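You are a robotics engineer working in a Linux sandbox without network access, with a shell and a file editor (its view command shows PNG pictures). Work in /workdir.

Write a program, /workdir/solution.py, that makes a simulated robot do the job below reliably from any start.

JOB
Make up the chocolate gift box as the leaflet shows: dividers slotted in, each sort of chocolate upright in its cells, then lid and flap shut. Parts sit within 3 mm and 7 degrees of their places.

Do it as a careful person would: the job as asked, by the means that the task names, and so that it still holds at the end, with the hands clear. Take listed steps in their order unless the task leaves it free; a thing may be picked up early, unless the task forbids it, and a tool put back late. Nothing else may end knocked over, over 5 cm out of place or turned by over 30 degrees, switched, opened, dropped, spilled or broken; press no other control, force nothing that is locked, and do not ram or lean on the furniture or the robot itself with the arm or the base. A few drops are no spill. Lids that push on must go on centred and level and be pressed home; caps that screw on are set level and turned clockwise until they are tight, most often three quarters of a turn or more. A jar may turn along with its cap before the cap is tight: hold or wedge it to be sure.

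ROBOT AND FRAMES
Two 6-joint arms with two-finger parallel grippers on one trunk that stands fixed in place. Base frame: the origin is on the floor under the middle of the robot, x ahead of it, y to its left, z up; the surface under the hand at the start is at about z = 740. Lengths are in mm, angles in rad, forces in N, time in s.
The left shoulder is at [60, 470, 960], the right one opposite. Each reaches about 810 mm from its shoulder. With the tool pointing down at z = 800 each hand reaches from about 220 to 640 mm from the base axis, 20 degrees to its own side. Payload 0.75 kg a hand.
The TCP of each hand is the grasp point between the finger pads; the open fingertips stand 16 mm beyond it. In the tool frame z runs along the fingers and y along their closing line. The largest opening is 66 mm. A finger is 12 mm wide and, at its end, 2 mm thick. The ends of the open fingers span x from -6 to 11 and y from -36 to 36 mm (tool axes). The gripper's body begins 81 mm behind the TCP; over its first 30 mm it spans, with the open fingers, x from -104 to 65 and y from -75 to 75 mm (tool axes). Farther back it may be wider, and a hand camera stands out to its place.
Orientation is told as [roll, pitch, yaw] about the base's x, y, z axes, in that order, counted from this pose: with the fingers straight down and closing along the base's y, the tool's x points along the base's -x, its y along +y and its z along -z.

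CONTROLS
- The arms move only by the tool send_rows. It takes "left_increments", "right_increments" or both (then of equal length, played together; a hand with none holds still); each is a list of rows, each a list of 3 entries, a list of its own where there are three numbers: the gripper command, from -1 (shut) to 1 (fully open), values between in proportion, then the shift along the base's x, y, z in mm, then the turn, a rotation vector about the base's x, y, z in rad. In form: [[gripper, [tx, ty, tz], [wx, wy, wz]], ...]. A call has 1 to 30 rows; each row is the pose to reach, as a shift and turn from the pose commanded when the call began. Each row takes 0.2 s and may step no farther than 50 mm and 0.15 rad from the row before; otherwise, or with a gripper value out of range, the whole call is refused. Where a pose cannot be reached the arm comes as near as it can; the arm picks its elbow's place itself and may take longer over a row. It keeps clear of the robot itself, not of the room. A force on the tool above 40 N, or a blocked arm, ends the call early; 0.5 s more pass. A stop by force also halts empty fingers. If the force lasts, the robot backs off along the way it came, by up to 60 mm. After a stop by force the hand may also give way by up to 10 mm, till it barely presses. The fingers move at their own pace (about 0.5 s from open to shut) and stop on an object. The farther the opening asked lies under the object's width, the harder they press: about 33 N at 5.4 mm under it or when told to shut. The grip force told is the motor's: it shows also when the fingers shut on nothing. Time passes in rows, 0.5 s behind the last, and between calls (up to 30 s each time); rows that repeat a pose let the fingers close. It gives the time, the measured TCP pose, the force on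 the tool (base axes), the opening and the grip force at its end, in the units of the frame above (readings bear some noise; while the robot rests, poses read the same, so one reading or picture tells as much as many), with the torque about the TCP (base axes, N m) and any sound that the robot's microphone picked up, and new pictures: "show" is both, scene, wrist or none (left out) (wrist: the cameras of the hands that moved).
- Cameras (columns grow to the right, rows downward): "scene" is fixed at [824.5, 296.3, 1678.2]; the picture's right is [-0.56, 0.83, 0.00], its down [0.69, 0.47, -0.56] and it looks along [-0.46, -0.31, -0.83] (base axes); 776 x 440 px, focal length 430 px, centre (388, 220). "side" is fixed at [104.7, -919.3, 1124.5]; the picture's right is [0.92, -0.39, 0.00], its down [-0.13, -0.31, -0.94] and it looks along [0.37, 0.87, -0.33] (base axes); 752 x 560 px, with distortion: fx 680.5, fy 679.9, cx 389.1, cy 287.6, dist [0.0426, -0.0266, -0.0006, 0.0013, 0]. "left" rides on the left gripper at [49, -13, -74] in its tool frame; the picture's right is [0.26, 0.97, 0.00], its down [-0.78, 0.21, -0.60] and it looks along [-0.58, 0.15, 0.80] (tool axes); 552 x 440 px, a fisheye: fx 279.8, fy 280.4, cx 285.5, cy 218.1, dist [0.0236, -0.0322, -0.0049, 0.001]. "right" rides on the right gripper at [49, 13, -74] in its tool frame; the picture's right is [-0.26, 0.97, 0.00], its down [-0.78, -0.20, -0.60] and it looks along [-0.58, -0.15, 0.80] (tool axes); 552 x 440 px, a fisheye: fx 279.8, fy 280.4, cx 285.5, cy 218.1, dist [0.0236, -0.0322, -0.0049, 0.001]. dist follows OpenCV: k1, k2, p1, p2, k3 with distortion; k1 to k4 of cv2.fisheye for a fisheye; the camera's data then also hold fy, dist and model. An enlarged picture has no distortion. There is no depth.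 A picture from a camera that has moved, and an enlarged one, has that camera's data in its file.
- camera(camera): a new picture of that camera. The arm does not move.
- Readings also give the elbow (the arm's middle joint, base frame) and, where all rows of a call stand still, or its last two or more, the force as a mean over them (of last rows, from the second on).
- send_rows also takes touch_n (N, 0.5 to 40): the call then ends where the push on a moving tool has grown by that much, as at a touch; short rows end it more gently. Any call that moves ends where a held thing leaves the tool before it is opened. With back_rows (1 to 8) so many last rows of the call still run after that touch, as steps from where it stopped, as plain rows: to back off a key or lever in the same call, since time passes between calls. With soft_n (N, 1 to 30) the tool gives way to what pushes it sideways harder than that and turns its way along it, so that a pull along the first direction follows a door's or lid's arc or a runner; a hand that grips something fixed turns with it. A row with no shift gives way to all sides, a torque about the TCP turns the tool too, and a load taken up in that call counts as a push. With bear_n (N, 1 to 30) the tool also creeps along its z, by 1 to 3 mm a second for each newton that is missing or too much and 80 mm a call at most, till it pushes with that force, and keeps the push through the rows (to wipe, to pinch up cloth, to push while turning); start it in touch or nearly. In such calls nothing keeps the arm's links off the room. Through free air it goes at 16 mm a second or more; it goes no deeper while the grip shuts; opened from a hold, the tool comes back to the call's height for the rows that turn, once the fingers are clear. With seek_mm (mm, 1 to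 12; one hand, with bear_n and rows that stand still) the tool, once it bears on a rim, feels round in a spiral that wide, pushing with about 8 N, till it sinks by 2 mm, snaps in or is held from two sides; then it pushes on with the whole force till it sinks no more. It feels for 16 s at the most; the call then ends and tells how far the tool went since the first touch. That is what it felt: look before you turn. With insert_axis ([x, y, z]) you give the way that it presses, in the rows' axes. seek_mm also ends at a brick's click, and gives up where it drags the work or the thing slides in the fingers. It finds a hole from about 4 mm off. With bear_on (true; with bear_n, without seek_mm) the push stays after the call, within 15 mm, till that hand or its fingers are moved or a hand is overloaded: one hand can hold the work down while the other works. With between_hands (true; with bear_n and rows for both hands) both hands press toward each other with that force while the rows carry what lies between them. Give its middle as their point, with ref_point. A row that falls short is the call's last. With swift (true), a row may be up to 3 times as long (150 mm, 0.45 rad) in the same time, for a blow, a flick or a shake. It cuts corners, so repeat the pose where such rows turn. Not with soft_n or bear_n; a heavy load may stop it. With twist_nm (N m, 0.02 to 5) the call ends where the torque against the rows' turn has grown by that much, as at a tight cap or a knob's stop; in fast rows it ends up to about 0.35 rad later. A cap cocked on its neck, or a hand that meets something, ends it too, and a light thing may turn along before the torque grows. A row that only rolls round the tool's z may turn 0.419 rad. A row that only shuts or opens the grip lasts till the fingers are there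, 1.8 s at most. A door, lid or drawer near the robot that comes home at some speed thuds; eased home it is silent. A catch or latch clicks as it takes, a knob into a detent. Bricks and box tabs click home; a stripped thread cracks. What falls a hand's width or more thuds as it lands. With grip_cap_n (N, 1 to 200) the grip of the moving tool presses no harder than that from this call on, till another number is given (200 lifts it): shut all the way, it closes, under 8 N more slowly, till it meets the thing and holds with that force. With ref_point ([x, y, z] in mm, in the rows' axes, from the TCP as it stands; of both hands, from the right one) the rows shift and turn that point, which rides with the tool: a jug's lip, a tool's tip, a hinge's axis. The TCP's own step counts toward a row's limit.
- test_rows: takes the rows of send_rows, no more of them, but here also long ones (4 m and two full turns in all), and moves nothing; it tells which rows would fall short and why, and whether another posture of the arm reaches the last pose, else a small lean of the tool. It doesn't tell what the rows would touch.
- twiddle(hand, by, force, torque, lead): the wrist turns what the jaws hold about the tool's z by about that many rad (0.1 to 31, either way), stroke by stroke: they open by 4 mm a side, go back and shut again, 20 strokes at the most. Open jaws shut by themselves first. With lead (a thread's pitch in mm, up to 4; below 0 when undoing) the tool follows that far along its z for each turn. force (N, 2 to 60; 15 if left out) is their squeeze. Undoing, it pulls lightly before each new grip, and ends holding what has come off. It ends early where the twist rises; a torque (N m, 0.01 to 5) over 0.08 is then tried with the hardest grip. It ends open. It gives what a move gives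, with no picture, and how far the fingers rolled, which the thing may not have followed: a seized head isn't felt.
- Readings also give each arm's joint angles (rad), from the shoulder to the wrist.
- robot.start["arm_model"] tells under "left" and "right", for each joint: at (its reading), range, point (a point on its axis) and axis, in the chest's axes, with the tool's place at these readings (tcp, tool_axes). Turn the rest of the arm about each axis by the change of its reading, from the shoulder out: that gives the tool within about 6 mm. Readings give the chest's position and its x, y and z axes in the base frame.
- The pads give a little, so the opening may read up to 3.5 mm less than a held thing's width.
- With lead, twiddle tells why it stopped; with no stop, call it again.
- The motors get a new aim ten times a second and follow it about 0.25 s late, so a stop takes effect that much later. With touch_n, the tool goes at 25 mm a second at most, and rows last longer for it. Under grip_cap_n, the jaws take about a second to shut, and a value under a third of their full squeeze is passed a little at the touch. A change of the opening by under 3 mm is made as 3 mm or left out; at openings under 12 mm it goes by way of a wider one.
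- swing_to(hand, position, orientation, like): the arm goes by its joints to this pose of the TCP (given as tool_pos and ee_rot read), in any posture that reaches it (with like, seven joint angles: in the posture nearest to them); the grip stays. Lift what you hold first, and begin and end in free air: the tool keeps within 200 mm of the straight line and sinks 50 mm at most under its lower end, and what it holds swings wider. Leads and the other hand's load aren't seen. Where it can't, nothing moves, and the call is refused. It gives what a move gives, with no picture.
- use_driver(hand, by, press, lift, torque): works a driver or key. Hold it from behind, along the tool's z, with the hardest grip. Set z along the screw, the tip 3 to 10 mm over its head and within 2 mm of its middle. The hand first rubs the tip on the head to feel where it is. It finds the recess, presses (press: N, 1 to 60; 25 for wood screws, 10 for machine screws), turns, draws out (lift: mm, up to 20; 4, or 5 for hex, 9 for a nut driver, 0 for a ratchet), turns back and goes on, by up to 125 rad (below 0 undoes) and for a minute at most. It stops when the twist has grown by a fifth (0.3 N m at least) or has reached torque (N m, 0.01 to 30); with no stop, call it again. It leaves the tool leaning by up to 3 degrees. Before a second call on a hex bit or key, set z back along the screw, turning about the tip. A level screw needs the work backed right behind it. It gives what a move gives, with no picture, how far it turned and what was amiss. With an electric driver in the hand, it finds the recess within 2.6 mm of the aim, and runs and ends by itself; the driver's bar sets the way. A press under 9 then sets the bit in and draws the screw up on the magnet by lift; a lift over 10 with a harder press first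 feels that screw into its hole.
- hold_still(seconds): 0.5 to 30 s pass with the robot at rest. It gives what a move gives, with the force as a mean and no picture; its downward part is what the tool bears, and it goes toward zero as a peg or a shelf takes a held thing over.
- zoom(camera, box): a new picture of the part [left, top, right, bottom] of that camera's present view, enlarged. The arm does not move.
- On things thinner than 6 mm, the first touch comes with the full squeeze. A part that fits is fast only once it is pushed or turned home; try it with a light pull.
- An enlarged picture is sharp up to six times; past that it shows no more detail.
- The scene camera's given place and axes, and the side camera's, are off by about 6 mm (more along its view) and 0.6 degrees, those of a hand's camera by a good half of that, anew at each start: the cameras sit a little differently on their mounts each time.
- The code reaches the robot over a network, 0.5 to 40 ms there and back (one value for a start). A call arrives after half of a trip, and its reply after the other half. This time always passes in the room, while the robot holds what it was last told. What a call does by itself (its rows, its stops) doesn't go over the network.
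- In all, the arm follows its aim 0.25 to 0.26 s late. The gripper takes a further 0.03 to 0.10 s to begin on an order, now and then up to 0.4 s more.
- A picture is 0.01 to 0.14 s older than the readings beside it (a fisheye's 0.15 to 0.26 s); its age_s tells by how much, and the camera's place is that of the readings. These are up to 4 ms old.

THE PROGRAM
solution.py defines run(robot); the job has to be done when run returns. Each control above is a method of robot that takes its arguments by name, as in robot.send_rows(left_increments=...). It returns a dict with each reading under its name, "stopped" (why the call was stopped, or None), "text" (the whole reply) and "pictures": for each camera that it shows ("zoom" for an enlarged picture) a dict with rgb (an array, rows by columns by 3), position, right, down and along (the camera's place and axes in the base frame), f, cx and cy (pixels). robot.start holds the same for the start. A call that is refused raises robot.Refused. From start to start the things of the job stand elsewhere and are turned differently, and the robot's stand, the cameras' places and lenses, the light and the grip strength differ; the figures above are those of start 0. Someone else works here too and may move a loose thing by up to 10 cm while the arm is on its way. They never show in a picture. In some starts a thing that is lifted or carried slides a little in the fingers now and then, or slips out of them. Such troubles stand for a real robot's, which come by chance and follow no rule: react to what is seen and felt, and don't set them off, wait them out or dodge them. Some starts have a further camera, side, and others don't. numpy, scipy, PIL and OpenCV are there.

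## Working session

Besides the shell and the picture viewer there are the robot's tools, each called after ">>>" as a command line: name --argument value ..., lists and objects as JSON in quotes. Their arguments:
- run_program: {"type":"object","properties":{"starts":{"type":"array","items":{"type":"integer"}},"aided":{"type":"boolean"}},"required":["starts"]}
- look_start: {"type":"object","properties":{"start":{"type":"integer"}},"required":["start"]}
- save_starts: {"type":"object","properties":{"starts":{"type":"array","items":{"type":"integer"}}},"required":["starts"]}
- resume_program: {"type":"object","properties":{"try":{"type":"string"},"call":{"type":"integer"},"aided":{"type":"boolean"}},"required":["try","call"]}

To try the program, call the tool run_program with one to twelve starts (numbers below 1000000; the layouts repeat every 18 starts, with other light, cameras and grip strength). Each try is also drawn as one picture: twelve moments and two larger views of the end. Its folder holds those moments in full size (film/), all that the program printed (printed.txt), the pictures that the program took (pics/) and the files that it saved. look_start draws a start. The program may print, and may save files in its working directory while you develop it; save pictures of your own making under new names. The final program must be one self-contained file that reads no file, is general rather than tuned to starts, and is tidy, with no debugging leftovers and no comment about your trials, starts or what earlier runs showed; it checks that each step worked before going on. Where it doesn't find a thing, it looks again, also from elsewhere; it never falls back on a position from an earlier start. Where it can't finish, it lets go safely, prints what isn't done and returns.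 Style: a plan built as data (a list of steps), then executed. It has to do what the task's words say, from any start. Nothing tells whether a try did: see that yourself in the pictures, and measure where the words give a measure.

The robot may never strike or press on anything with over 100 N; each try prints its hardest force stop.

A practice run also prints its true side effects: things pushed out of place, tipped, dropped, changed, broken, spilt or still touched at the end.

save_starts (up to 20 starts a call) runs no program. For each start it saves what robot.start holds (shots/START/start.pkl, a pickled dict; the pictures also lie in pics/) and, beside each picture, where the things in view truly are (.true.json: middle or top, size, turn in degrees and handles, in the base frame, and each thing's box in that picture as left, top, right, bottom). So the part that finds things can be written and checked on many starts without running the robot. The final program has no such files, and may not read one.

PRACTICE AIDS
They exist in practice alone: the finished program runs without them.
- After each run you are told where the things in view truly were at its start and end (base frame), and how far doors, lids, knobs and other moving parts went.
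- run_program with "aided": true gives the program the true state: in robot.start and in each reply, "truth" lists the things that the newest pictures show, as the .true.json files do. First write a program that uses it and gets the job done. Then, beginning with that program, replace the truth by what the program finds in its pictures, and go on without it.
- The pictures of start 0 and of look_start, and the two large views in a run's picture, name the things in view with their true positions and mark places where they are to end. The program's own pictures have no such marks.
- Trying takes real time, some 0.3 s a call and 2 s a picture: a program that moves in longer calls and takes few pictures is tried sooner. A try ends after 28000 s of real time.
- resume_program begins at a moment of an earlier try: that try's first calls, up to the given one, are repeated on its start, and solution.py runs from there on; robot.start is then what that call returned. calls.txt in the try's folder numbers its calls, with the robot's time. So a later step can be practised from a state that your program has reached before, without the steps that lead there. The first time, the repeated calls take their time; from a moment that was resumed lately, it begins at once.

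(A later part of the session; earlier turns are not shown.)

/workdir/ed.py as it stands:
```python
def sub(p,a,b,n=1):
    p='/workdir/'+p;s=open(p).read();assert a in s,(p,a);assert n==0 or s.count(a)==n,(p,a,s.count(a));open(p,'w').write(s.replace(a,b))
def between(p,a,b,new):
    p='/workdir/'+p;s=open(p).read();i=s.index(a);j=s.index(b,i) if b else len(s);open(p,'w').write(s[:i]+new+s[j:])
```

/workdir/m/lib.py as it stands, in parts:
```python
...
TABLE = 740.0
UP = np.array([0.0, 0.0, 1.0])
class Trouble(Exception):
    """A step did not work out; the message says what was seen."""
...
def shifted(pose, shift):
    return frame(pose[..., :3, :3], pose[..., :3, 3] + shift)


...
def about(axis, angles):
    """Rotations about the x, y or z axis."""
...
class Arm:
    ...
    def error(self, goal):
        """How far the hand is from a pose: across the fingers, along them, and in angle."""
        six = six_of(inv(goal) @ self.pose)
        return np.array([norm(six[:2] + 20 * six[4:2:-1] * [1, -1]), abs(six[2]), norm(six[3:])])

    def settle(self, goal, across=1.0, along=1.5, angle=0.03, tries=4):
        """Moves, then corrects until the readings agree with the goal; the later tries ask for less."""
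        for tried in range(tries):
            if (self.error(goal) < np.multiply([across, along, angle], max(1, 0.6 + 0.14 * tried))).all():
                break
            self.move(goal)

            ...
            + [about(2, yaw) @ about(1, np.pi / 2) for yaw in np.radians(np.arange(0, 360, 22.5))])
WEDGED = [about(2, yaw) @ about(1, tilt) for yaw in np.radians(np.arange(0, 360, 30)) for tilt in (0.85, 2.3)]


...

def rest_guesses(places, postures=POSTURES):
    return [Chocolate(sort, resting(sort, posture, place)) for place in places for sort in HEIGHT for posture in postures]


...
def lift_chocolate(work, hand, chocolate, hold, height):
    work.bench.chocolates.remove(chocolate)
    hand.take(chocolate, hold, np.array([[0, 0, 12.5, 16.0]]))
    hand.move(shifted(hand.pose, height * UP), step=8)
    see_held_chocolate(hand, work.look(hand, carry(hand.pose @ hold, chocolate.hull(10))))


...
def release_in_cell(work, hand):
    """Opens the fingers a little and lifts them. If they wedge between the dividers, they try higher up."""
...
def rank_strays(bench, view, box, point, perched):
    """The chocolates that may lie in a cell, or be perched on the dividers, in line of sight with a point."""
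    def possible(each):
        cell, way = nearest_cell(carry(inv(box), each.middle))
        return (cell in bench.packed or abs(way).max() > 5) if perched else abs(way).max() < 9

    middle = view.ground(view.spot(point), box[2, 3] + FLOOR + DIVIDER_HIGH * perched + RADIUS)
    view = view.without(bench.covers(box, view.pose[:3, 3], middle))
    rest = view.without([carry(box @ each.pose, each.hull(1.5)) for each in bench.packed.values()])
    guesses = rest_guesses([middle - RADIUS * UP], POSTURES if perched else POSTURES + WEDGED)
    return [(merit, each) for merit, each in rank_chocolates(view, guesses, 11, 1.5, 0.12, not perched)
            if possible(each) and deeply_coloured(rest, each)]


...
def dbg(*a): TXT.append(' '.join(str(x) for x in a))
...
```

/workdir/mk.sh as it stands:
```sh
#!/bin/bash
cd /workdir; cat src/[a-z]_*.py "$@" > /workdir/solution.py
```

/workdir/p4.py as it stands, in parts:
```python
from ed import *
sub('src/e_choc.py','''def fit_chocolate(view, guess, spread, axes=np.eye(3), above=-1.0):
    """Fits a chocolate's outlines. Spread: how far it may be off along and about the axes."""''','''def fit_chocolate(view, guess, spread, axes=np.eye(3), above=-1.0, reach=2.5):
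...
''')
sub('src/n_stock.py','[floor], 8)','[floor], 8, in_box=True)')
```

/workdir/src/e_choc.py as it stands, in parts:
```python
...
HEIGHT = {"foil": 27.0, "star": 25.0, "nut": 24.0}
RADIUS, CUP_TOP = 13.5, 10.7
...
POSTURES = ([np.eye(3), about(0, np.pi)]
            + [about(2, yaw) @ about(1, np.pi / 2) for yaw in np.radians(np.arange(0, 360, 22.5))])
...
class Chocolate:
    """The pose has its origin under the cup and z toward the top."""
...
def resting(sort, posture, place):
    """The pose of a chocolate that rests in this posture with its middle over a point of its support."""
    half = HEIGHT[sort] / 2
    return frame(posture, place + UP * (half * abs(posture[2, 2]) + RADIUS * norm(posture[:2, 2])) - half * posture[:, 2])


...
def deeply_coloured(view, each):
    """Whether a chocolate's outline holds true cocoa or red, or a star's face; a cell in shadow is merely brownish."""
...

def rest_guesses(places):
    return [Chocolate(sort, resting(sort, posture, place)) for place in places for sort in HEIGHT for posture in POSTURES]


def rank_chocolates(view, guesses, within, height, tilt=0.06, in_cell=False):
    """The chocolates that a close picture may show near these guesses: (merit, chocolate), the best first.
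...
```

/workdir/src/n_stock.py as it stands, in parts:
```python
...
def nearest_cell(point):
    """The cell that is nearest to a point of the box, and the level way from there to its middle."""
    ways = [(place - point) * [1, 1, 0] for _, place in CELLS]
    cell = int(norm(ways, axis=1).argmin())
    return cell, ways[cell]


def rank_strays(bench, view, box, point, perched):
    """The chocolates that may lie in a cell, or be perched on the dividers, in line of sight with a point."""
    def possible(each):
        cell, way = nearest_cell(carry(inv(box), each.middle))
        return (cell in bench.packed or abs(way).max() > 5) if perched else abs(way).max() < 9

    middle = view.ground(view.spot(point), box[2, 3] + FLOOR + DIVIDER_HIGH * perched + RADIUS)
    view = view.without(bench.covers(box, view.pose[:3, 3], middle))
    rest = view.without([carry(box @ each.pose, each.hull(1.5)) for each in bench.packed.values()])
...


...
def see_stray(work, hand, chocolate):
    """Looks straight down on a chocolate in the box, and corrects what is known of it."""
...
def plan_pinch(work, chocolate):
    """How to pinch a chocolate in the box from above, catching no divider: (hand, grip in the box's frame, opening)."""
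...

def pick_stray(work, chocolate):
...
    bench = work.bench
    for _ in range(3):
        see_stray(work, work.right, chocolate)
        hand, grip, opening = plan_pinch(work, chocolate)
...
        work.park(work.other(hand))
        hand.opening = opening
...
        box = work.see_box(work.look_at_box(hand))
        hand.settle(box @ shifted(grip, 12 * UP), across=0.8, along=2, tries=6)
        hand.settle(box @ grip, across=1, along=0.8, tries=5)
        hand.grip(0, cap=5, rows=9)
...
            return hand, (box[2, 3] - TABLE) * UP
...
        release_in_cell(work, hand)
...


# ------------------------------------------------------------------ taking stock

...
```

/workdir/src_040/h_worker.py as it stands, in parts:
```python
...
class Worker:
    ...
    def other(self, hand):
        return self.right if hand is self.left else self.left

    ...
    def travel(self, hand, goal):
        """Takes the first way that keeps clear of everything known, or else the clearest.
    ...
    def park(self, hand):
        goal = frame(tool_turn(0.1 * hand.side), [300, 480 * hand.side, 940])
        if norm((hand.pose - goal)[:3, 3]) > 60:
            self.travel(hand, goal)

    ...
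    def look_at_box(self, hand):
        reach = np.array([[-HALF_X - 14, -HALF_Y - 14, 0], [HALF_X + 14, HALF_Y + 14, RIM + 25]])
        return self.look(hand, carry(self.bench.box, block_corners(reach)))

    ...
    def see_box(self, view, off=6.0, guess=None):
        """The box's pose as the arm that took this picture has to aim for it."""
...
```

```bash
cd /workdir && cat src/a_base.py src/g_bench.py src/b_arm.py
```

```text
"""Makes up the chocolate gift box: dividers, chocolates, lid and flap.

The arms are soft and their readings are some millimetres and degrees off, so every
fine move is steered by fitting models of the parts to the hand cameras' pictures.
Lengths are in mm, angles in rad, and poses are 4 x 4 matrices.
"""
from copy import copy
from dataclasses import dataclass, field
from functools import cached_property, lru_cache
from itertools import product

import cv2
import numpy as np
from numpy.linalg import inv, norm
from scipy import ndimage
from scipy.optimize import least_squares
from scipy.spatial.transform import Rotation

TABLE = 740.0
UP = np.array([0.0, 0.0, 1.0])


class Trouble(Exception):
    """A step did not work out; the message says what was seen."""


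# ------------------------------------------------------------------ geometry

def turn(vector):
    return cv2.Rodrigues(np.asarray(vector, float))[0]


def turn_of(matrix):
    return Rotation.from_matrix(matrix).as_rotvec()


def frame(rotation=np.eye(3), origin=(0, 0, 0)):
    pose = np.zeros(rotation.shape[:-2] + (4, 4))
    pose[..., :3, :3], pose[..., :3, 3], pose[..., 3, 3] = rotation, origin, 1
    return pose


def flat(x, y, z, yaw=0.0):
    return frame(turn([0, 0, yaw]), [x, y, z])


def nudge(six):
    return frame(turn(six[3:]), six[:3])


def six_of(pose):
    return np.r_[pose[:3, 3], turn_of(pose[:3, :3])]


def shifted(pose, shift):
    return frame(pose[..., :3, :3], pose[..., :3, 3] + shift)


def carry(pose, points):
    """Points moved by a pose, or by each of a stack of poses."""
    origin = pose[:3, 3] if pose.ndim == 2 else pose[:, None, :3, 3]
    return np.asarray(points, float) @ pose[..., :3, :3].swapaxes(-1, -2) + origin


def unit(vector):
    vector = np.asarray(vector, float)
    return vector / np.maximum(norm(vector, axis=-1, keepdims=True), 1e-9)


def yaw_of(pose):
    return np.arctan2(pose[1, 0], pose[0, 0])


def levelled(pose, height=TABLE):
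    return flat(pose[0, 3], pose[1, 3], height, yaw_of(pose))


def wrap(angle, period=2 * np.pi):
    return (angle + period / 2) % period - period / 2


def angle_between(a, b):
    return np.arccos(np.clip(unit(a) @ unit(b), -1, 1))


def turn_onto(a, b):
    """The shortest rotation that takes direction a to direction b."""
    axis = np.cross(a, b)
    if norm(axis) < 1e-9:
        axis = np.cross(a, [0.6, 0.8, 0.0])
    return turn(unit(axis) * angle_between(a, b))


def tool_turn(yaw, pitch=0.0):
    """Fingers down, looking along yaw; a positive pitch leans the wrist toward the camera's side."""
    return turn([0, 0, yaw]) @ turn([0, -pitch, 0]) @ np.diag([-1.0, 1.0, -1.0])


# ------------------------------------------------------------------ what is known of the table

BOARD_TOP, BOARD_HALF = TABLE + 15, np.array([112.0, 137.0])      # the tray and the rack are alike
PLINTH = np.array([[-200, -700, TABLE], [200, 700, 836]])       # the robot's own base
LEAFLET_FOOT = 540.0


@dataclass(eq=False)
class Divider:
    kind: str
    pose: np.ndarray

    def hull(self, margin=0.5):
        half = DIVIDER_HALF[self.kind]
        return block_corners(np.array([[-half, -SKIN, 0], [half, SKIN, DIVIDER_HIGH]]) + [[-margin], [margin]])


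@dataclass
class Bench:
    box: np.ndarray = None
    lid: float = LID_OPEN
    flap: float = 0.0
    seated: list = field(default_factory=list)          # numbers of the slots that hold a divider
    dividers: list = field(default_factory=list)        # those not in the box yet
    chocolates: list = field(default_factory=list)      # those not in their cells yet
    packed: dict = field(default_factory=dict)          # cell -> chocolate, posed in the box's frame
    filled: list = field(default_factory=list)          # cells in which a chocolate was let go
    boards: list = field(default_factory=list)          # the poses of tray and rack
    misses: list = field(default_factory=list)          # places where picking a chocolate failed
    phantoms: list = field(default_factory=list)        # places where a close look showed none after all

    def in_box(self, point):
        return (abs(carry(inv(self.box), point)[:2]) < [HALF_X, HALF_Y]).all()

    def parts(self):
        """The box with its dividers, then lid and flap, in the box's frame."""
        return ([(BOX, np.eye(4))] + [(DIVIDERS[SLOTS[k][0]], SLOTS[k][1]) for k in self.seated]
                + [(LID, lid_pose(self.lid)), (FLAP, flap_pose(self.lid, self.flap))])

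    def placed_chocolates(self):
        """Each chocolate with its pose in the base frame."""
        return ([(each, each.pose) for each in self.chocolates]
                + [(each, self.box @ each.pose) for each in self.packed.values()])

    def covers(self, box, eye, point):
        """The corners of those parts of the box, and of chocolates in it, that may hide a point from an eye."""
        shapes = []
        for model, pose in self.parts()[:-2]:
            ends = carry(inv(box @ pose), [eye, point])
            shapes += [carry(box @ pose, block_corners(block + [[-0.4], [0.4]])) for block in model.blocks
                       if not ((ends < block[0] - 8).all(0) | (ends > block[1] + 6).all(0)).any()]
        return shapes + [carry(box @ each.pose, each.hull()) for each in self.packed.values()
                         if norm(carry(box, each.middle) - eye) < norm(point - eye)
                         and norm(carry(box, each.middle) - point) > 15]

    def supports(self, point, doubt=0.0):
        """The heights of what may lie under a point that is known only so well: table, board or box."""
        tops = [(pose, BOARD_HALF) for pose in self.boards] + [(shifted(self.box, FLOOR * UP), np.array([HALF_X, HALF_Y]))]
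        outside = [(abs(carry(inv(pose), point)[:2]) - halves).max() for pose, halves in tops]
        return ([pose[2, 3] for (pose, _), far in zip(tops, outside) if far < doubt]
                + [TABLE] * int(min(outside) >= -doubt))

    def lid_blocks(self, angle):
        return [(self.box @ lid_pose(angle), np.array([[-HALF_X, -HALF_Y, 0], [HALF_X, HALF_Y, 4]]), False),
                (self.box @ flap_pose(angle, self.flap), FLAP.blocks[0], False)]

    def obstacles(self, without=()):
        """Blocks and cylinders: (pose, low and high corner, whether round)."""
        found = [(np.eye(4), PLINTH, False)]
        found += [(pose, np.array([[*-BOARD_HALF, -15], [*BOARD_HALF, 0]]), False) for pose in self.boards]
        found += [(pose, np.array([[-RADIUS, -RADIUS, 0], [RADIUS, RADIUS, HEIGHT[each.sort]]]), True)
                  for each, pose in self.placed_chocolates() if each not in without]
        dividers = [(each.kind, each.pose) for each in self.dividers if each not in without]
        if self.box is None:
            found.append((np.eye(4), np.array([[200, -300, TABLE], [700, 450, TABLE + 195]]), False))
        elif "box" not in without:
            dividers += [(SLOTS[k][0], self.box @ SLOTS[k][1]) for k in self.seated]
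            found += [(self.box, block, False) for block in BOX.blocks if "walls" not in without]
            if "lid" not in without:
                found += self.lid_blocks(self.lid)
        return found + [(pose, np.array([[-DIVIDER_HALF[kind], -SKIN, 0], [DIVIDER_HALF[kind], SKIN, DIVIDER_HIGH]]), False)
                        for kind, pose in dividers]


def count_near(places, point):
    return sum(norm((point - place)[:2]) < 22 for place in places)


def distances(obstacles, points, horizon):
    """The signed distance from each point to the nearest obstacle, up to the horizon."""
    nearest = np.full(len(points), horizon)
    for pose, block, is_round in obstacles:
        corners = carry(pose, block_corners(block))
        near = np.flatnonzero(((points > corners.min(0) - horizon) & (points < corners.max(0) + horizon)).all(1))
        local, half = abs(carry(inv(pose), points[near]) - block.mean(0)), np.ptp(block, axis=0) / 2
        over = np.stack([norm(local[:, :2], axis=1), local[:, 2]], 1) - half[1:] if is_round else local - half
        nearest[near] = np.minimum(nearest[near], norm(np.maximum(over, 0), axis=1) + np.minimum(over.max(1), 0))
    return nearest


def clearance(obstacles, poses, balls, table=TABLE, foot=None):
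    """For each tool pose, how far the balls stay from obstacles, table and leaflet."""
    centres = carry(poses, balls[:, :3])
    gaps = distances(obstacles, centres.reshape(-1, 3), max(70.0, 28 + balls[:, 3].max())).reshape(centres.shape[:2])
    foot = np.maximum(LEAFLET_FOOT, poses[:, :1, 3] + 35 if foot is None else foot)
    leaflet = 0.87 * (foot + 0.55 * (centres[..., 2] - TABLE) - centres[..., 0])
    return (np.minimum(np.minimum(gaps, leaflet), centres[..., 2] - table) - balls[:, 3]).min(1)


# ------------------------------------------------------------------ arms

UPPER_ARM, FOREARM, HAND, ELBOW_SET = 305.9, 299.6, 199.6, 0.1974
FLANGE = np.array([[0.0, 0, 1], [0, 1, 0], [-1, 0, 0]])
JOINT_LOW = np.array([-1.9, -1.0, 0.62, -1.9, 0.25, -2.95])
JOINT_HIGH = np.array([1.9, 1.19, 2.75, 1.9, 2.12, 2.95])
OPEN = 66.0


def about(axis, angles):
    """Rotations about the x, y or z axis."""
    matrix = np.zeros(np.shape(angles) + (3, 3))
    a, b = (axis + 1) % 3, (axis + 2) % 3
    matrix[..., axis, axis] = 1
    matrix[..., a, a] = matrix[..., b, b] = np.cos(angles)
    matrix[..., b, a], matrix[..., a, b] = np.sin(angles), -np.sin(angles)
    return matrix


def forward(shoulder, joints):
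    """The tool pose for six joint angles (or for a stack of them)."""
    q = np.moveaxis(joints, -1, 0)
    upper, fore = about(2, q[0]) @ about(1, q[1] + ELBOW_SET), about(2, q[0]) @ about(1, q[1] + q[2] - np.pi / 2)
    rotation = fore @ about(0, q[3]) @ about(1, q[4]) @ about(0, q[5]) @ FLANGE
    return frame(rotation, shoulder + UPPER_ARM * upper[..., 2] + FOREARM * fore[..., 0] + HAND * rotation[..., 2])


def inverse(shoulder, pose):
    """Joint angles for a tool pose (or a stack of poses), elbow up."""
    w = pose[..., :3, 3] - HAND * pose[..., :3, 2] - shoulder
    waist, level, far = np.arctan2(w[..., 1], w[..., 0]), norm(w[..., :2], axis=-1), norm(w, axis=-1)
    upper = np.arctan2(level, w[..., 2]) - np.arccos(
        np.clip((UPPER_ARM ** 2 + far ** 2 - FOREARM ** 2) / (2 * UPPER_ARM * far), -1, 1))
    bend = np.arccos(np.clip((far ** 2 - UPPER_ARM ** 2 - FOREARM ** 2) / (2 * UPPER_ARM * FOREARM), -1, 1))
    fore = about(2, waist) @ about(1, upper + bend - np.pi / 2)
    m = fore.swapaxes(-1, -2) @ pose[..., :3, :3] @ FLANGE.T
    return np.stack([waist, upper - ELBOW_SET, bend + ELBOW_SET, np.arctan2(m[..., 1, 0], -m[..., 2, 0]),
                     np.arccos(np.clip(m[..., 0, 0], -1, 1)), np.arctan2(m[..., 0, 1], m[..., 0, 2])], -1)


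def subdivide(start, goal, step=49.0, angle=0.148):
    """Poses along the straight way from start to goal, in steps that a row allows."""
    shift, swing = goal[:3, 3] - start[:3, 3], turn_of(goal[:3, :3] @ start[:3, :3].T)
    count = int(np.ceil(max(norm(shift) / step, norm(swing) / angle, 1e-3)))
    return [frame(turn(swing * k / count) @ start[:3, :3], start[:3, 3] + shift * k / count)
            for k in range(1, count + 1)]


class Arm:
    """One arm. Poses are best estimates of the true ones; joint friction is made up for."""

    def __init__(self, robot, name):
        self.robot, self.name = robot, name
        self.side = 1 if name == "left" else -1
        self.shoulder = np.add(robot.start["arm_model"][name]["point"][1], robot.start["chest position"])
        self.bias = np.zeros(6)                                 # true joints less read joints
        self.sag = np.array([0, 18, 11, 0, 0, 0]) * 1e-3        # read less commanded, mid-friction
        self.band = np.array([5, 13, 6, 2, 2, 4]) * 1e-3        # half the friction band
        self.last_way = np.zeros(6)
        self.opening, self.cap, self.clicked = OPEN, 200, False
        self.note(robot.start)
        self.command, self.adrift = self.read, True             # adrift: the command is only guessed

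    def note(self, reply):
        rotation = Rotation.from_euler("xyz", reply[self.name + "_ee_rot"]).as_matrix() @ tool_turn(0)
        self.read = frame(rotation, reply[self.name + "_tool_pos"])
        self.joints = inverse(self.shoulder, self.read)
        self.width = reply[self.name + "_width"]
        self.clicked |= "click" in reply.get("text", "")
        self.reply = reply

    @property
    def pose(self):
        return self.pose_at(self.joints)

    def pose_at(self, joints):
        return forward(self.shoulder, joints + self.bias)

    def joints_for(self, pose):
        return inverse(self.shoulder, pose) - self.bias

    def slack(self, pose):
        """How far the joints stay from their limits; below zero the pose is out of reach."""
        q = self.joints_for(pose)
        return np.minimum(q - JOINT_LOW, JOINT_HIGH - q).min(-1)

    def play(self, commands, **options):
        """Sends commanded poses as rows."""
        grip = float(np.clip(2 * self.opening / OPEN - 1, -1, 1))
        while commands:
            rows = []
            for pose in commands[:30]:
                swing = turn_of(pose[:3, :3] @ self.command[:3, :3].T)
                if rows and (norm(swing) > 2.6 or norm(swing - rows[-1][2]) > 0.1495):
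                    break
                rows.append([grip, (pose[:3, 3] - self.command[:3, 3]).tolist(), swing.tolist()])
            self.note(self.robot.send_rows(**{self.name + "_increments": rows}, **options))
            if self.reply["stopped"] or "out of reach" in self.reply["text"]:
                self.command, self.adrift = forward(self.shoulder, self.joints - self.sag), True
                self.last_way[:] = 0
                raise Trouble(f"the {self.name} arm stopped: {self.reply['stopped'] or 'out of reach'}")
            self.command, commands = commands[len(rows) - 1], commands[len(rows):]

    def anchor(self):
        """In free air, sets the robot's own command to a known pose."""
        pose = forward(self.shoulder, self.joints - self.sag)
        angles = Rotation.from_matrix(pose[:3, :3] @ tool_turn(0)).as_euler("xyz")
        self.note(self.robot.swing_to(hand=self.name, position=pose[:3, 3].tolist(), orientation=angles.tolist(),
                                      like=list(self.reply[self.name + "_joint angles"])))
        self.command, self.adrift = pose, False

    def follow(self, path, learn=True, still=6e-4):
        """Runs through joint positions, each joint leading by its friction."""
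        began, before = self.joints, self.joints
        commands = [self.command]
        way = np.zeros(6)
        for index, q in enumerate(path):
            way = np.where(abs(q - before) > still, np.sign(q - before), way)
            goals = [q - self.sag + way * self.band]
            if index == 0 and len(path) > 1:
                goals.insert(0, before - self.sag + 0.8 * way * self.band)
            for goal in goals:
                commands += subdivide(commands[-1], forward(self.shoulder, goal))
            before = q
        self.play(commands[1:] + commands[-1:] * 3)         # rest, as pictures lag behind the readings
        if learn:
            missed = np.clip(self.joints - path[-1], -0.02, 0.02) * (way != 0)
            reversed_nearby = (way * self.last_way < 0) & (abs(path[-1] - began).max() < 0.1)
            wider = np.clip(self.band - 0.15 * missed * way * reversed_nearby, 0.001, 0.02) - self.band
            self.band += wider
            self.sag += np.where(abs(missed) > 0.008, 0.8, [0.6, 0.6, 0.5, 0.5, 0.25, 0.5]) * missed
        self.last_way = np.where(way != 0, way, self.last_way)

    def move(self, *goals, step=12.0, learn=True):
        """Goes along straight ways through the goals."""
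        poses = [self.pose]
        for goal in goals:
            poses += subdivide(poses[-1], goal, step, step / 200)
        path = self.joints_for(np.array(poses[1:]))
        if (path < JOINT_LOW - 0.09).any() or (path > JOINT_HIGH + [0, 0.03, 0, 0, 0.07, 0.09]).any():
            raise Trouble(f"the {self.name} arm can't reach there")
        self.follow(path, learn)

    def error(self, goal):
        """How far the hand is from a pose: across the fingers, along them, and in angle."""
        six = six_of(inv(goal) @ self.pose)
        return np.array([norm(six[:2] + 20 * six[4:2:-1] * [1, -1]), abs(six[2]), norm(six[3:])])

    def settle(self, goal, across=1.0, along=1.5, angle=0.03, tries=4):
        """Moves, then corrects until the readings agree with the goal; the later tries ask for less."""
        for tried in range(tries):
            if (self.error(goal) < np.multiply([across, along, angle], max(1, 0.6 + 0.14 * tried))).all():
                break
            self.move(goal)

    def grip(self, opening, cap=None, rows=3):
        self.opening = opening
        options = {}
        if cap is not None and cap != self.cap:
            self.cap, options = cap, {"grip_cap_n": cap}
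        rest, read = forward(self.shoulder, self.joints - self.sag), self.read
        try:
            self.play(subdivide(self.command, rest) + [rest] * (rows - 1), **options)
        except Trouble:
            if "left the tool" not in str(self.reply["stopped"]):
                raise
            self.command = read                 # a thing slid away from the closing fingers, which ends a call
            self.play(subdivide(self.command, rest) + [rest] * (rows - 1))

    @property
    def stalled(self):
        """Whether the fingers press on something."""
        return self.width > self.opening + 0.7 and self.reply[self.name + "_gripper_force"] > 1.5
```

```bash
cd /workdir && cat > p1.py <<'EOF'
from ed import *
sub('src/e_choc.py', "WEDGED = [about(2, yaw) @ about(1, tilt) for yaw in np.radians(np.arange(0, 360, 30)) for tilt in (0.85, 2.3)]\n", "")
sub('src/e_choc.py', '''def rest_guesses(places, postures=POSTURES):
    return [Chocolate(sort, resting(sort, posture, place)) for place in places for sort in HEIGHT for posture in postures]''',
'''def rest_guesses(places):
    return [Chocolate(sort, resting(sort, posture, place)) for place in places for sort in HEIGHT for posture in POSTURES]''')
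sub('src/n_stock.py', '''    guesses = rest_guesses([middle - RADIUS * UP], POSTURES if perched else POSTURES + WEDGED)
    return [(merit, each) for merit, each in rank_chocolates(view, guesses, 11, 1.5, 0.12, not perched)
            if possible(each) and deeply_coloured(rest, each)]''',
'''    rivals = rank_chocolates(view, rest_guesses([middle - RADIUS * UP]), 11, 1.5, 0.12, not perched)
    return [(merit, each) for merit, each in rivals if possible(each) and deeply_coloured(rest, each)]''')
between('src/n_stock.py', 'def pick_stray(work, chocolate):', '# ------------------------------------------------------------------ taking stock', '''def pick_stray(work, chocolate):
    """Picks a chocolate out of the box. If the fingers get only its crest, they first draw it to the middle of its cell."""
    bench = work.bench
    for _ in range(3):
        see_stray(work, work.right, chocolate)
        hand, grip, opening = plan_pinch(work, chocolate)
        stray = Chocolate(chocolate.sort, inv(bench.box) @ chocolate.pose)
        work.park(work.other(hand))
        hand.opening = opening
        work.travel(hand, bench.box @ shifted(grip, 34 * UP))
        box = work.see_box(work.look_at_box(hand))
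        hand.settle(box @ shifted(grip, 12 * UP), across=0.8, along=2, tries=6)
        hand.settle(box @ grip, across=1, along=0.8, tries=5)
        hand.grip(0, cap=5, rows=9)
        dbg("   pinched", hand.width, hand.error(box @ grip))
        if hand.width > 22.5:
            lift_chocolate(work, hand, chocolate, inv(grip) @ stray.pose, 42)
            return hand, (box[2, 3] - TABLE) * UP
        if hand.width > 12:
            hand.settle(box @ shifted(grip, nearest_cell(stray.middle)[1]), across=0.6, along=1, tries=6)
        release_in_cell(work, hand)
        chocolate.pose = bench.box @ stray.pose
    raise Trouble(f"the {chocolate.sort} chocolate can't be pinched")


''')
EOF
cat ed.py; python3 p1.py && grep -n "def pick_stray" -A32 src/n_stock.py | tail -12; grep -n "WEDGED" src/*.py; cat src/h_worker.py | sed -n 1,258p
```

```text
def sub(p,a,b,n=1):
    p='/workdir/'+p;s=open(p).read();assert a in s,(p,a);assert n==0 or s.count(a)==n,(p,a,s.count(a));open(p,'w').write(s.replace(a,b))
def between(p,a,b,new):
    p='/workdir/'+p;s=open(p).read();i=s.index(a);j=s.index(b,i) if b else len(s);open(p,'w').write(s[:i]+new+s[j:])
97-        chocolate.pose = bench.box @ stray.pose
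98-    raise Trouble(f"the {chocolate.sort} chocolate can't be pinched")
99-
100-
101-# ------------------------------------------------------------------ taking stock
102-
103-def look_into_box(work, hand, attempt=0):
104-    """A view from straight above the open box, and the box's pose in it."""
105-    box, (dx, dy) = work.bench.box, sidestep(attempt) / 2
106-    work.park(work.other(hand))
107-    hand.opening = OPEN
108-    work.travel(hand, work.viewpoint(hand, carry(box, [dx, dy + 10, 20]), 215, 0.12, yaw_of(box) + np.pi / 2 + dy / 50))


# ------------------------------------------------------------------ moving and looking

LOOKING_TURNS = np.array([tool_turn(yaw, pitch) for yaw in np.radians(np.arange(0, 360, 15))
                          for pitch in np.arange(-1.0, 1.01, 0.1)])


class Worker:
    """Both hands, and what they know of the table."""

    def __init__(self, robot):
        self.left, self.right = self.hands = Hand(robot, "left"), Hand(robot, "right")
        self.bench = Bench()

    def other(self, hand):
        return self.right if hand is self.left else self.left

    def obstacles(self, hand, without=()):
        other = self.other(hand)
        return self.bench.obstacles(without) + ([] if "hand" in without else other.blocks(other.pose))

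    def rate(self, hand, poses, balls, without=(), least=2.0, ample=12.0):
        """The cost of tool poses: low with room for the joints and the gripper, endless without."""
        cost = np.full(len(poses), np.inf)
        q = hand.joints_for(poses)
        slack = np.minimum(q - JOINT_LOW, JOINT_HIGH - q)
        able = np.flatnonzero(slack.min(1) > 0)
        if len(able):
            gap = clearance(self.obstacles(hand, without), poses[able], balls)
            tight = np.maximum(1 - slack[able] / [0.2, 0.15, 0.4, 0.2, 0.2, 0.2], 0) ** 2
            cramped = np.maximum((ample - gap) / (ample - least), 0) ** 2
            cost[able] = np.where(gap >= least, 2 * tight.sum(1) + 3 * cramped + 0.1 * abs(q[able, 5]), np.inf)
        return cost

    def rate_grips(self, hand, tools, opening, thing, least, ample):
        """The cost of poses for gripping or setting down a thing, the room to draw back and to rise counted in."""
        without, balls = [thing, "hand"], gripper_balls(opening + 10)
        cost = self.rate(hand, tools, gripper_balls(opening), without, least, ample)
        able = np.isfinite(cost)
        if able.any():
            gaps = [clearance(self.obstacles(hand, without), poses, balls[balls[:, 2] < -10])
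                    for poses in (tools[able] @ flat(0, 0, -42), shifted(tools[able], 30 * UP))]
            cost[able] += np.maximum(3 - np.min(gaps, 0), 0)
        return cost

    def raised(self, hand, pose, height):
        """Joints for a pose lifted to a height, and drawn in as far as the arm's reach asks."""
        pose = shifted(pose, UP * max(height - pose[2, 3], 0))
        wrist = pose[:3, 3] - HAND * pose[:3, 2] - hand.shoulder
        excess = max(norm(wrist[:2]) - np.sqrt(575 ** 2 - wrist[2] ** 2), 0)
        return np.clip(hand.joints_for(shifted(pose, -excess * unit(wrist * [1, 1, 0]))), JOINT_LOW, JOINT_HIGH)

    def routes(self, hand, goal):
        """Ways to a goal as joint paths: plain ones first, the shortest ahead, then ones by chance places."""
        def path_through(stops):
            path = [hand.joints]
            for stop in stops + [hand.joints_for(goal)]:
                a, count = path[-1], int(np.ceil(abs((stop - path[-1]) * [23, 23, 19, 10.5, 10.5, 8.4]).max() - 0.01))
                path += [a + (stop - a) * k / count for k in range(1, count + 1)]

        start, front = hand.pose, frame(tool_turn(-0.7 * hand.side), [270, 230 * hand.side, 0])
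        plain = [path_through([])]
        for height in (815, 850, 900, 960, 1010):
            first, middle, last = (self.raised(hand, pose, max(height, 850 * (pose is front))) for pose in (start, front, goal))
            middle[5] = (first[5] + last[5]) / 2
            plain += [path_through([first, last]), path_through([first, middle, last])]
        yield from sorted(plain, key=len)
        chance = np.random.default_rng(0)
        for _ in range(120):
            ends = [shifted(pose, chance.normal([0, 0, 35], [40, 40, 15])) for pose in (start, goal)]
            heights = 0, chance.uniform(820, 1000)
            yield path_through([self.raised(hand, ends[k], heights[level]) for k, level in ((0, 0), (0, 1), (1, 1), (1, 0))])

    def travel(self, hand, goal):
        """Takes the first way that keeps clear of everything known, or else the clearest.

        The margin grows with the distance from the way's ends, as a moving arm strays from its path.
        """
        obstacles, balls = self.obstacles(hand), hand.balls()
        if hand.adrift and clearance(obstacles, hand.pose[None], balls)[0] > 10:
            hand.anchor()
        best, least = None, np.inf
        for tried, path in enumerate(self.routes(hand, goal)):
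            if least < 2 or least < 6 and tried > 10:
                break
            fine = np.vstack([path[:1]] + [a + (b - a) * [[1 / 3], [2 / 3], [1]] for a, b in zip(path, path[1:])])
            poses = hand.pose_at(fine)
            gaps = clearance(obstacles, poses, balls)
            run = np.r_[0, np.cumsum(norm(np.diff(poses[:, :3, 3], axis=0), axis=1))]
            margin = np.minimum(26, np.minimum(gaps[0] + run / 8, gaps[-1] + (run[-1] - run) / 8))
            short = ((margin - gaps) / np.maximum(margin / 14, 1)).max()
            if short < least:
                best, least = path, short
        if least > 10:
            raise Trouble(f"the {hand.name} hand has no clear way")
        if len(best) > 1:
            hand.follow(best[1:])

    def backed_off(self, hand, pose, distance):
        """A pose drawn back along the fingers, or straight up where the arm can't do that."""
        back = pose @ flat(0, 0, -distance)
        return back if hand.slack(back) > -0.02 else hand.pose_at(self.raised(hand, pose, pose[2, 3] + distance))

    def let_go(self, hand, opening, lift):
        hand.grip(opening, rows=5)
        hand.take(None)
        hand.move(shifted(hand.pose, 14 * UP), shifted(hand.pose, lift * UP), step=8)

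    def park(self, hand):
        goal = frame(tool_turn(0.1 * hand.side), [300, 480 * hand.side, 940])
        if norm((hand.pose - goal)[:3, 3]) > 60:
            self.travel(hand, goal)

    def viewpoint(self, hand, point, distance, slant=0.0, azimuth=None, roll=0.0, reserved=()):
        """A tool pose that sees a point past the fingers, as near to the wanted direction as can be.

        It keeps clear of the poses that are reserved for the other hand.
        """
        if azimuth is None:
            azimuth = np.arctan2(*(point - hand.shoulder)[1::-1])
        wanted = about(2, azimuth) @ about(1, -slant) @ -UP
        turns = np.tile(LOOKING_TURNS, (3, 1, 1))
        ranges = np.repeat([distance, distance * 1.2, distance * 1.5], len(LOOKING_TURNS))
        sights = turns @ CLEAR_VIEW
        poses = frame(turns, point - sights * ranges[:, None] - turns @ hand.lens[:3, 3])
        cost = (6 * np.arccos(np.clip(sights @ wanted, -1, 1)) + 3 * (ranges / distance - 1)
                + 0.8 * abs(wrap(hand.joints_for(poses)[:, 5] - roll)))
        cost[hand.slack(poses) <= 0] = np.inf
        few = np.argsort(cost)[:150]
        cost = cost[few] + self.rate(hand, poses[few], hand.balls(), least=12, ample=30)
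        for pose in reserved:
            cost += np.maximum(22 - clearance(self.other(hand).blocks(pose), poses[few], hand.balls()), 0) ** 2 / 30
        if not np.isfinite(cost.min()):
            raise Trouble(f"the {hand.name} hand finds no place to look from")
        return poses[few[cost.argmin()]]

    def look(self, hand, points):
        view = hand.look(points)
        other = self.other(hand)
        for shape in other.shapes():
            middle = shape.mean(0)
            view.hide(carry(inv(view.pose) @ other.pose, shape + 4 * np.sign(shape - middle)))
        return view

    def look_down(self, hand, point, radius, distance, **direction):
        self.travel(hand, self.viewpoint(hand, np.array(point, float), distance, **direction))
        return self.look(hand, point + block_corners(np.array([[-radius, -radius, 0], [radius, radius, 0]])))

    # -------------------------------------------------------------- seeing the box

    def look_at_box(self, hand):
        reach = np.array([[-HALF_X - 14, -HALF_Y - 14, 0], [HALF_X + 14, HALF_Y + 14, RIM + 25]])
        return self.look(hand, carry(self.bench.box, block_corners(reach)))

    def fit_box(self, view, guess, off):
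        """The box's pose as this picture shows it, and the share of its edges that agree."""
        start = inv(view.pose) @ guess
        parts = self.bench.parts()
        view = view.without([carry(guess @ each.pose, each.hull(1.5)) for each in self.bench.packed.values()]
                            + [carry(hand.pose @ hand.hold, hand.held.hull(2))
                               for hand in self.hands if hand.held not in (None, "box")])
        rigid = len(parts) - 2 * (self.bench.lid > 0)

        def place(x):
            box = start @ nudge(x)
            return [box @ pose for _, pose in parts]

        def find(poses, reach):
            return all_edges(view, [(model, pose) for (model, _), pose in zip(parts, poses)], reach, rigid)

        x, _, found = fit(place, find, [off] * 3 + [off / 200] * 3, narrowing(off * view.focal / start[2, 3].clip(80)))
        dbg('      box', [(e.agreeing(p), e.expected) for e, p in zip(found, place(x))], x * [1, 1, 1, 57, 57, 57]) if BOXLOG else 0
        walls = share_agreeing(found[:1], place(x)) if self.bench.lid else 1
        return guess @ nudge(x), min(walls + 0.15, share_agreeing(found, place(x)))

    def search_box(self, view, around, within):
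        fits = [self.fit_box(view, guess, 14) for guess in box_guesses(view, around, within)]
        return next((pose for pose, share in fits if share > 0.6), None)

    def see_box(self, view, off=6.0, guess=None):
        """The box's pose as the arm that took this picture has to aim for it."""
        guess, fits = self.bench.box if guess is None else guess, []
        for x, y, wider in ((0, 0, 1), (7, 7, 1.3), (-7, -7, 1.3), (7, -7, 1.3), (-7, 7, 1.3), (0, 0, 3)):
            fits.append(self.fit_box(view, guess @ flat(x, y, 0), off * wider))
            if fits[-1][1] > 0.8:
                break
        box, share = max(fits, key=lambda each: each[1])
        if share < 0.6:
            raise Trouble("the box isn't where it was")
        self.bench.box = levelled(box)
        return box

    def find_box(self):
        for hand, point in ((self.left, (420, 80)), (self.right, (400, 0)), (self.left, (330, 200)),
                            (self.right, (350, -150)), (self.left, (520, 150))):
            self.park(self.other(hand))
            view = self.look_down(hand, (*point, TABLE), 280, 320, slant=0.25)
            box = self.search_box(view, point, 200)
            if box is not None:
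                self.bench.box = levelled(box)
                return
        raise Trouble("the box is nowhere to be seen")

    # -------------------------------------------------------------- calibration

    def measure_fingers(self):
        for hand in self.hands:
            hand.anchor()
        for hand in self.hands:
            for x in (380, 450, 320):
                self.travel(hand, frame(tool_turn(0, -0.1), [x, 380 * hand.side, 980]))
                try:
                    hand.find_lens()
                    break
                except Trouble as trouble:
                    print(trouble)
            else:
                raise Trouble(f"the {hand.name} camera's place can't be measured")

    def calibrate(self):
        """Finds each joint's offset from views of the box in several postures; one view may be a misfit.

        The left arm looks first and last, so that it shows if the box has moved meanwhile.
        """
        postures, sightings = [(0.3, 0, 300), (0.1, 1.5, 240), (0.8, 0, 280), (0.2, -1.5, 240)], []
        self.left.doubt = self.right.doubt = 20.0
        for hand, (slant, roll, distance) in [*product([self.left], postures[:2]), *product([self.right], postures),
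                                              *product([self.left], postures[2:])]:
            self.park(self.other(hand))
            self.travel(hand, self.viewpoint(hand, self.bench.box[:3, 3], distance, slant, roll=roll))
            view = self.look(hand, self.bench.box[:3, 3] + block_corners(np.outer([-1, 1], [150, 150, 0])))
            if roll == 0 and slant < 0.5:
                hand.find_tint(view)
            box, share = self.fit_box(view, self.bench.box, 14)
            box = box if share > 0.6 else self.search_box(view, self.bench.box[:3, 3], 110)
            if box is not None:
                sightings.append((hand, hand.joints, inv(hand.pose) @ box))
                misses = self.fit_joints(sightings)
        if len(sightings) > 6 and misses.max() > 3.5:
            del sightings[misses.max(1).argmax()]
        if len(sightings) < 6 or self.fit_joints(sightings).max() > 6:
            raise Trouble("the views of the box don't agree")
        self.left.doubt = self.right.doubt = 0.0

    def fit_joints(self, sightings):
        def misses(x):
            box = inv(flat(x[0], x[1], TABLE, x[2]))
            bias = dict(zip(self.hands, x[3:].reshape(2, 6)))
            return np.array([six_of(box @ forward(hand.shoulder, joints + bias[hand]) @ seen) / ([1.5] * 3 + [0.008] * 3)
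                             for hand, joints, seen in sightings])

        start = np.r_[self.bench.box[:2, 3], yaw_of(self.bench.box), self.left.bias, self.right.bias]
        x = least_squares(lambda x: np.r_[misses(x).ravel(), x[3:] / 0.025], start, x_scale="jac").x
        self.bench.box = flat(x[0], x[1], TABLE, x[2])
        self.left.bias, self.right.bias = x[3:].reshape(2, 6)
        return abs(misses(x))
```

```bash
cd /workdir && python3 - <<'EOF'
from ed import *
sub('src/n_stock.py', "        chocolate.pose = bench.box @ stray.pose\n", "")
EOF
./mk.sh dev.py e13.py r.py && python3 -m py_compile solution.py && cat e13.py | head -70 && cat dev.py | head -90
```

```text
Job=Worker
def run(robot):
    w=begin(robot);failures=Exception
    names=['fing','find','cal','survey','near']+[f'div{k}' for k in range(5)]+[f'choc{k}' for k in range(1,13)]+['insp','lid','flap']
    def wrapped(f):
        def g(*a,**k):
            try: return f(*a,**k)
            except failures as t:
                dbg('!!',repr(t),[f'{x.name}' for x in traceback.extract_tb(t.__traceback__)][1:],'call',NC[0],'pic',len(LOG));CK[f'fail{len(CK)}']=(NC[0],plain(w));raise
        return g
    globals()['take_stock']=wrapped(take_stock)
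    try:
        for n,step in list(zip(names,PLAN))[names.index(RESUME[2])+1 if 'RESUME' in globals() else 0:]:
            step.action=wrapped(step.action)
            if not perform(w,step): print('GAVE UP',n);break
            checkpoint(n)
            if n=='survey' or n=='near': b=w.bench;dbg(len(b.boards),[d.kind[0] for d in b.dividers],len(b.chocolates),b.box[:2,3],round(np.degrees(yaw_of(b.box))))
            if n==globals().get('STOP'): return
        free_hands(w,False)
    finally: finish()


# ---- development only
import pickle, time, io, base64, zlib, traceback
np.set_printoptions(precision=1,suppress=True,linewidth=170)
LOG=[];SEEN={};CK={};TXT=[];NC=[0,0]
def dbg(*a): TXT.append(' '.join(str(x) for x in a))
def plain(w):
    st=dict(bench={k:v for k,v in w.bench.__dict__.items()},hands=[{k:v for k,v in h.__dict__.items() if k not in('robot','reply')} for h in w.hands],rest={k:v for k,v in w.__dict__.items() if k not in('bench','hands','left','right')})
    b=io.BytesIO()
    class P(pickle.Pickler):
        def persistent_id(s,o): return o.__name__ if o in (Chocolate,Divider) else None if isinstance(o,type) else None
    class P(pickle.Pickler):
        def persistent_id(s,o): return o.__name__ if isinstance(o,type) and o.__name__ in('Chocolate','Divider') else None
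        def reducer_override(s,o):
            if type(o).__name__ in('Chocolate','Divider'): return type(o),tuple(o.__dict__.values())
            return NotImplemented
    P(b).dump(st);return b.getvalue()
def restore(data,robot=None):
    class U(pickle.Unpickler):
        def persistent_load(s,n): return globals()[n]
    st=U(io.BytesIO(data)).load();w=Job.__new__(Job);w.bench=Bench(**st['bench']);w.__dict__.update(st['rest']);hs=[]
    w.bench.boards=[b if not isinstance(b,tuple) else b[0]@flat(0,0,0,np.pi/2*(b[1][0]>b[1][1])) for b in w.bench.boards]
    for d in st['hands']:
        h=Hand.__new__(Hand);h.doubt=0;h.__dict__.update(d);h.robot=robot;hs.append(h)
        if robot: h.reply=robot.start
    w.left,w.right=w.hands=tuple(hs);return w
class Spy:
    def __init__(s,robot): s.r=robot;s.start=robot.start;s.Refused=robot.Refused;s.truth(robot.start)
    def truth(s,r):
        for t in r.get('truth',[]): SEEN[(t['name'],tuple(t['centre']))]=t
    def __getattr__(s,n):
        def call(**k):
            r=getattr(s.r,n)(**k);NC[0]+=1;NC[1]+=n=='zoom';s.truth(r);s.last=r
            for l in r['text'].split('\n'):
                if l.startswith('heard'): dbg('   ',r['time'],l)
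            if globals().get('TRACE') and n=='send_rows': dbg('  T',NC[0],trace(s.r.camera(camera='scene')['truth'],r,k))
            return r
        return call
_look=Hand.look
def look(self,points):
    v=_look(self,points);r=self.robot.last;c=r['pictures']['zoom']
    import sys
    f=sys._getframe(1);names=[]
    while f and len(names)<5: names.append(f.f_code.co_name);f=f.f_back
    LOG.append(dict(n=len(LOG),call=NC[0],time=self.reply['time'],hand=self.name,stack=names,state=plain(W[0]),pic={k:x for k,x in c.items() if k!='rgb'},truth=r.get('truth')))
    return v
Hand.look=look
W=[None]
def checkpoint(tag): CK[tag]=(NC[0],plain(W[0]));dbg('==',tag,'call',NC[0],'pic',len(LOG),'t',max(h.reply.get('time',0) for h in W[0].hands),'real',round(time.time()-T0),'cpu',round(time.process_time()))
def finish():
    pickle.dump(dict(LOG=LOG,CK=CK,SEEN=SEEN),open('log.pkl','wb'));open('dbg.txt','w').write('\n'.join(TXT)+'\n')
T0=time.time()
def begin(robot):
    spy=Spy(robot)
    if 'RESUME' in globals():
        W[0]=restore(zlib.decompress(base64.b64decode(RESUME[1])),spy);NC[0]=RESUME[0]
    else: W[0]=Job(spy)
    return W[0]
def truth_chocs(w):
    for t in SEEN.values():
        if t['name'].endswith('chocolate'):
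            s={'foi':'foil','sta':'star','nut':'nut'}[t['name'][:3]];w.bench.chocolates.append(Chocolate(s,flat(t['centre'][0],t['centre'][1],t['centre'][2]-HEIGHT[s]/2)))

def _wrap(cls,name,after):
    o=getattr(cls,name)
    def f(self,*a,**k):
        n=NC[0];r=o(self,*a,**k);after(self,NC[0]-n,r,*a,**k);return r
    setattr(cls,name,f)
_wrap(Arm,'settle',lambda h,n,r,goal,**k: dbg('      settle',h.name,n,h.error(goal)*[1,1,1e3],'call',NC[0]))
_wrap(Arm,'grip',lambda h,n,r,*a,**k: dbg('      grip',h.name,round(float(a[0]),1),h.width,h.reply.get(h.name+'_gripper_force'),h.pose[:3,3],'call',NC[0]))
_follow=Arm.follow
def follow(h,path,*a,**k):
    q=h.joints;_follow(h,path,*a,**k)
    if globals().get('JLOG') and abs(path[-1]-q).max()<.15: dbg('         want',(path[-1]-q)*1e3,'miss',(h.joints-path[-1])*1e3,'sag',h.sag*1e3,'band',h.band*1e3)
Arm.follow=follow
BOXLOG=0
def truth_near(h,p,R=None):
    T=h.robot.last.get('truth') or [];T=[t for t in T if t['name'].endswith('chocolate') and norm(np.array(t['centre'])-p)<30]
    return [(t['name'][:4],t['centre'],t['tilt']) for t in T]
_travel=Worker.travel
def travel(w,hand,goal,*a,**k):
    try: return _travel(w,hand,goal,*a,**k)
    except Trouble:
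        CK['noway']=(NC[0],plain(w),hand.name,goal);raise
Worker.travel=travel

def trace(T,r,k):
    b=[t for t in T if 'box' in t['name']];name='left' if 'left_increments' in k else 'right';h=getattr(W[0],name)
    if not b: return 'no box'
```

>>> resume_program --try "043_start61" --call 459 --aided true

```text
start 61: the program ran to its end; ended at 2215 s after 477 calls; force stops 0; side effects: none; picture: runs/046_start61/film.png
truly, at the start (base frame, mm): chocolate gift box middle [411.0, 27.0, 757.0], turned -92.0 degrees; long divider middle [539.0, 335.0, 766.0], turned -66.0 degrees; long divider middle [501.0, 318.0, 766.0], turned -66.0 degrees; short divider middle [463.0, 301.0, 766.0], turned -66.0 degrees; short divider middle [424.0, 284.0, 766.0], turned -66.0 degrees; short divider middle [386.0, 267.0, 766.0], turned -66.0 degrees; foiled chocolate middle [531.0, -444.0, 754.0], turned 176.0 degrees; star chocolate middle [366.0, -371.0, 767.0], turned 128.0 degrees; nut chocolate middle [355.0, -286.0, 767.0], turned -92.0 degrees; star chocolate middle [488.0, -63.0, 752.0], turned -157.0 degrees; nut chocolate middle [559.0, -180.0, 767.0], turned 143.0 degrees; foiled chocolate middle [314.0, -336.0, 753.0], turned 82.0 degrees; foiled chocolate middle [596.0, -358.0, 753.0], turned -90.0 degrees; nut chocolate middle [520.0, -357.0, 767.0], turned 107.0 degrees; star chocolate middle [458.0, -298.0, 767.0], turned -93.0 degrees; nut chocolate middle [413.0, -217.0, 767.0], turned -102.0 degrees
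truly, at the end (base frame, mm): chocolate gift box middle [357.0, 47.0, 757.0], turned 27.0 degrees; long divider middle [366.0, 29.0, 755.0], turned 27.0 degrees; long divider middle [348.0, 65.0, 755.0], turned 27.0 degrees; short divider middle [321.0, 29.0, 755.0], turned -63.0 degrees; short divider middle [393.0, 66.0, 767.0], turned -63.0 degrees; short divider middle [357.0, 48.0, 755.0], turned 117.0 degrees; foiled chocolate middle [320.0, -14.0, 758.0], turned -1.0 degrees; star chocolate middle [393.0, -264.0, 767.0], turned 26.0 degrees; nut chocolate middle [413.0, 82.0, 756.0], turned -38.0 degrees; star chocolate middle [341.0, 45.0, 756.0], turned -12.0 degrees; nut chocolate middle [303.0, 26.0, 756.0], turned -176.0 degrees; foiled chocolate middle [431.0, 41.0, 758.0], turned -155.0 degrees; foiled chocolate middle [318.0, 74.0, 757.0], turned -138.0 degrees; nut chocolate middle [282.0, 218.0, 753.0], turned -16.0 degrees; star chocolate middle [395.0, 118.0, 756.0], turned 60.0 degrees; nut chocolate middle [359.0, 99.0, 756.0], turned 17.0 degrees
pack chocolate 5: no loose chocolate is in sight
pack chocolate 5: the left arm stopped: stopped in row 4 (left hand): the held thing left the tool; the commanded pose is now the measured one
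pack chocolate 6: the star chocolate isn't where it was
pack chocolate 6: the chocolate is not in the hand
pack chocolate 6: the box isn't where it was
pack chocolate 6: the foil chocolate isn't where it was
pack chocolate 6: the nut chocolate isn't where it was
pack chocolate 6: the star chocolate isn't where it was
GAVE UP choc6
```

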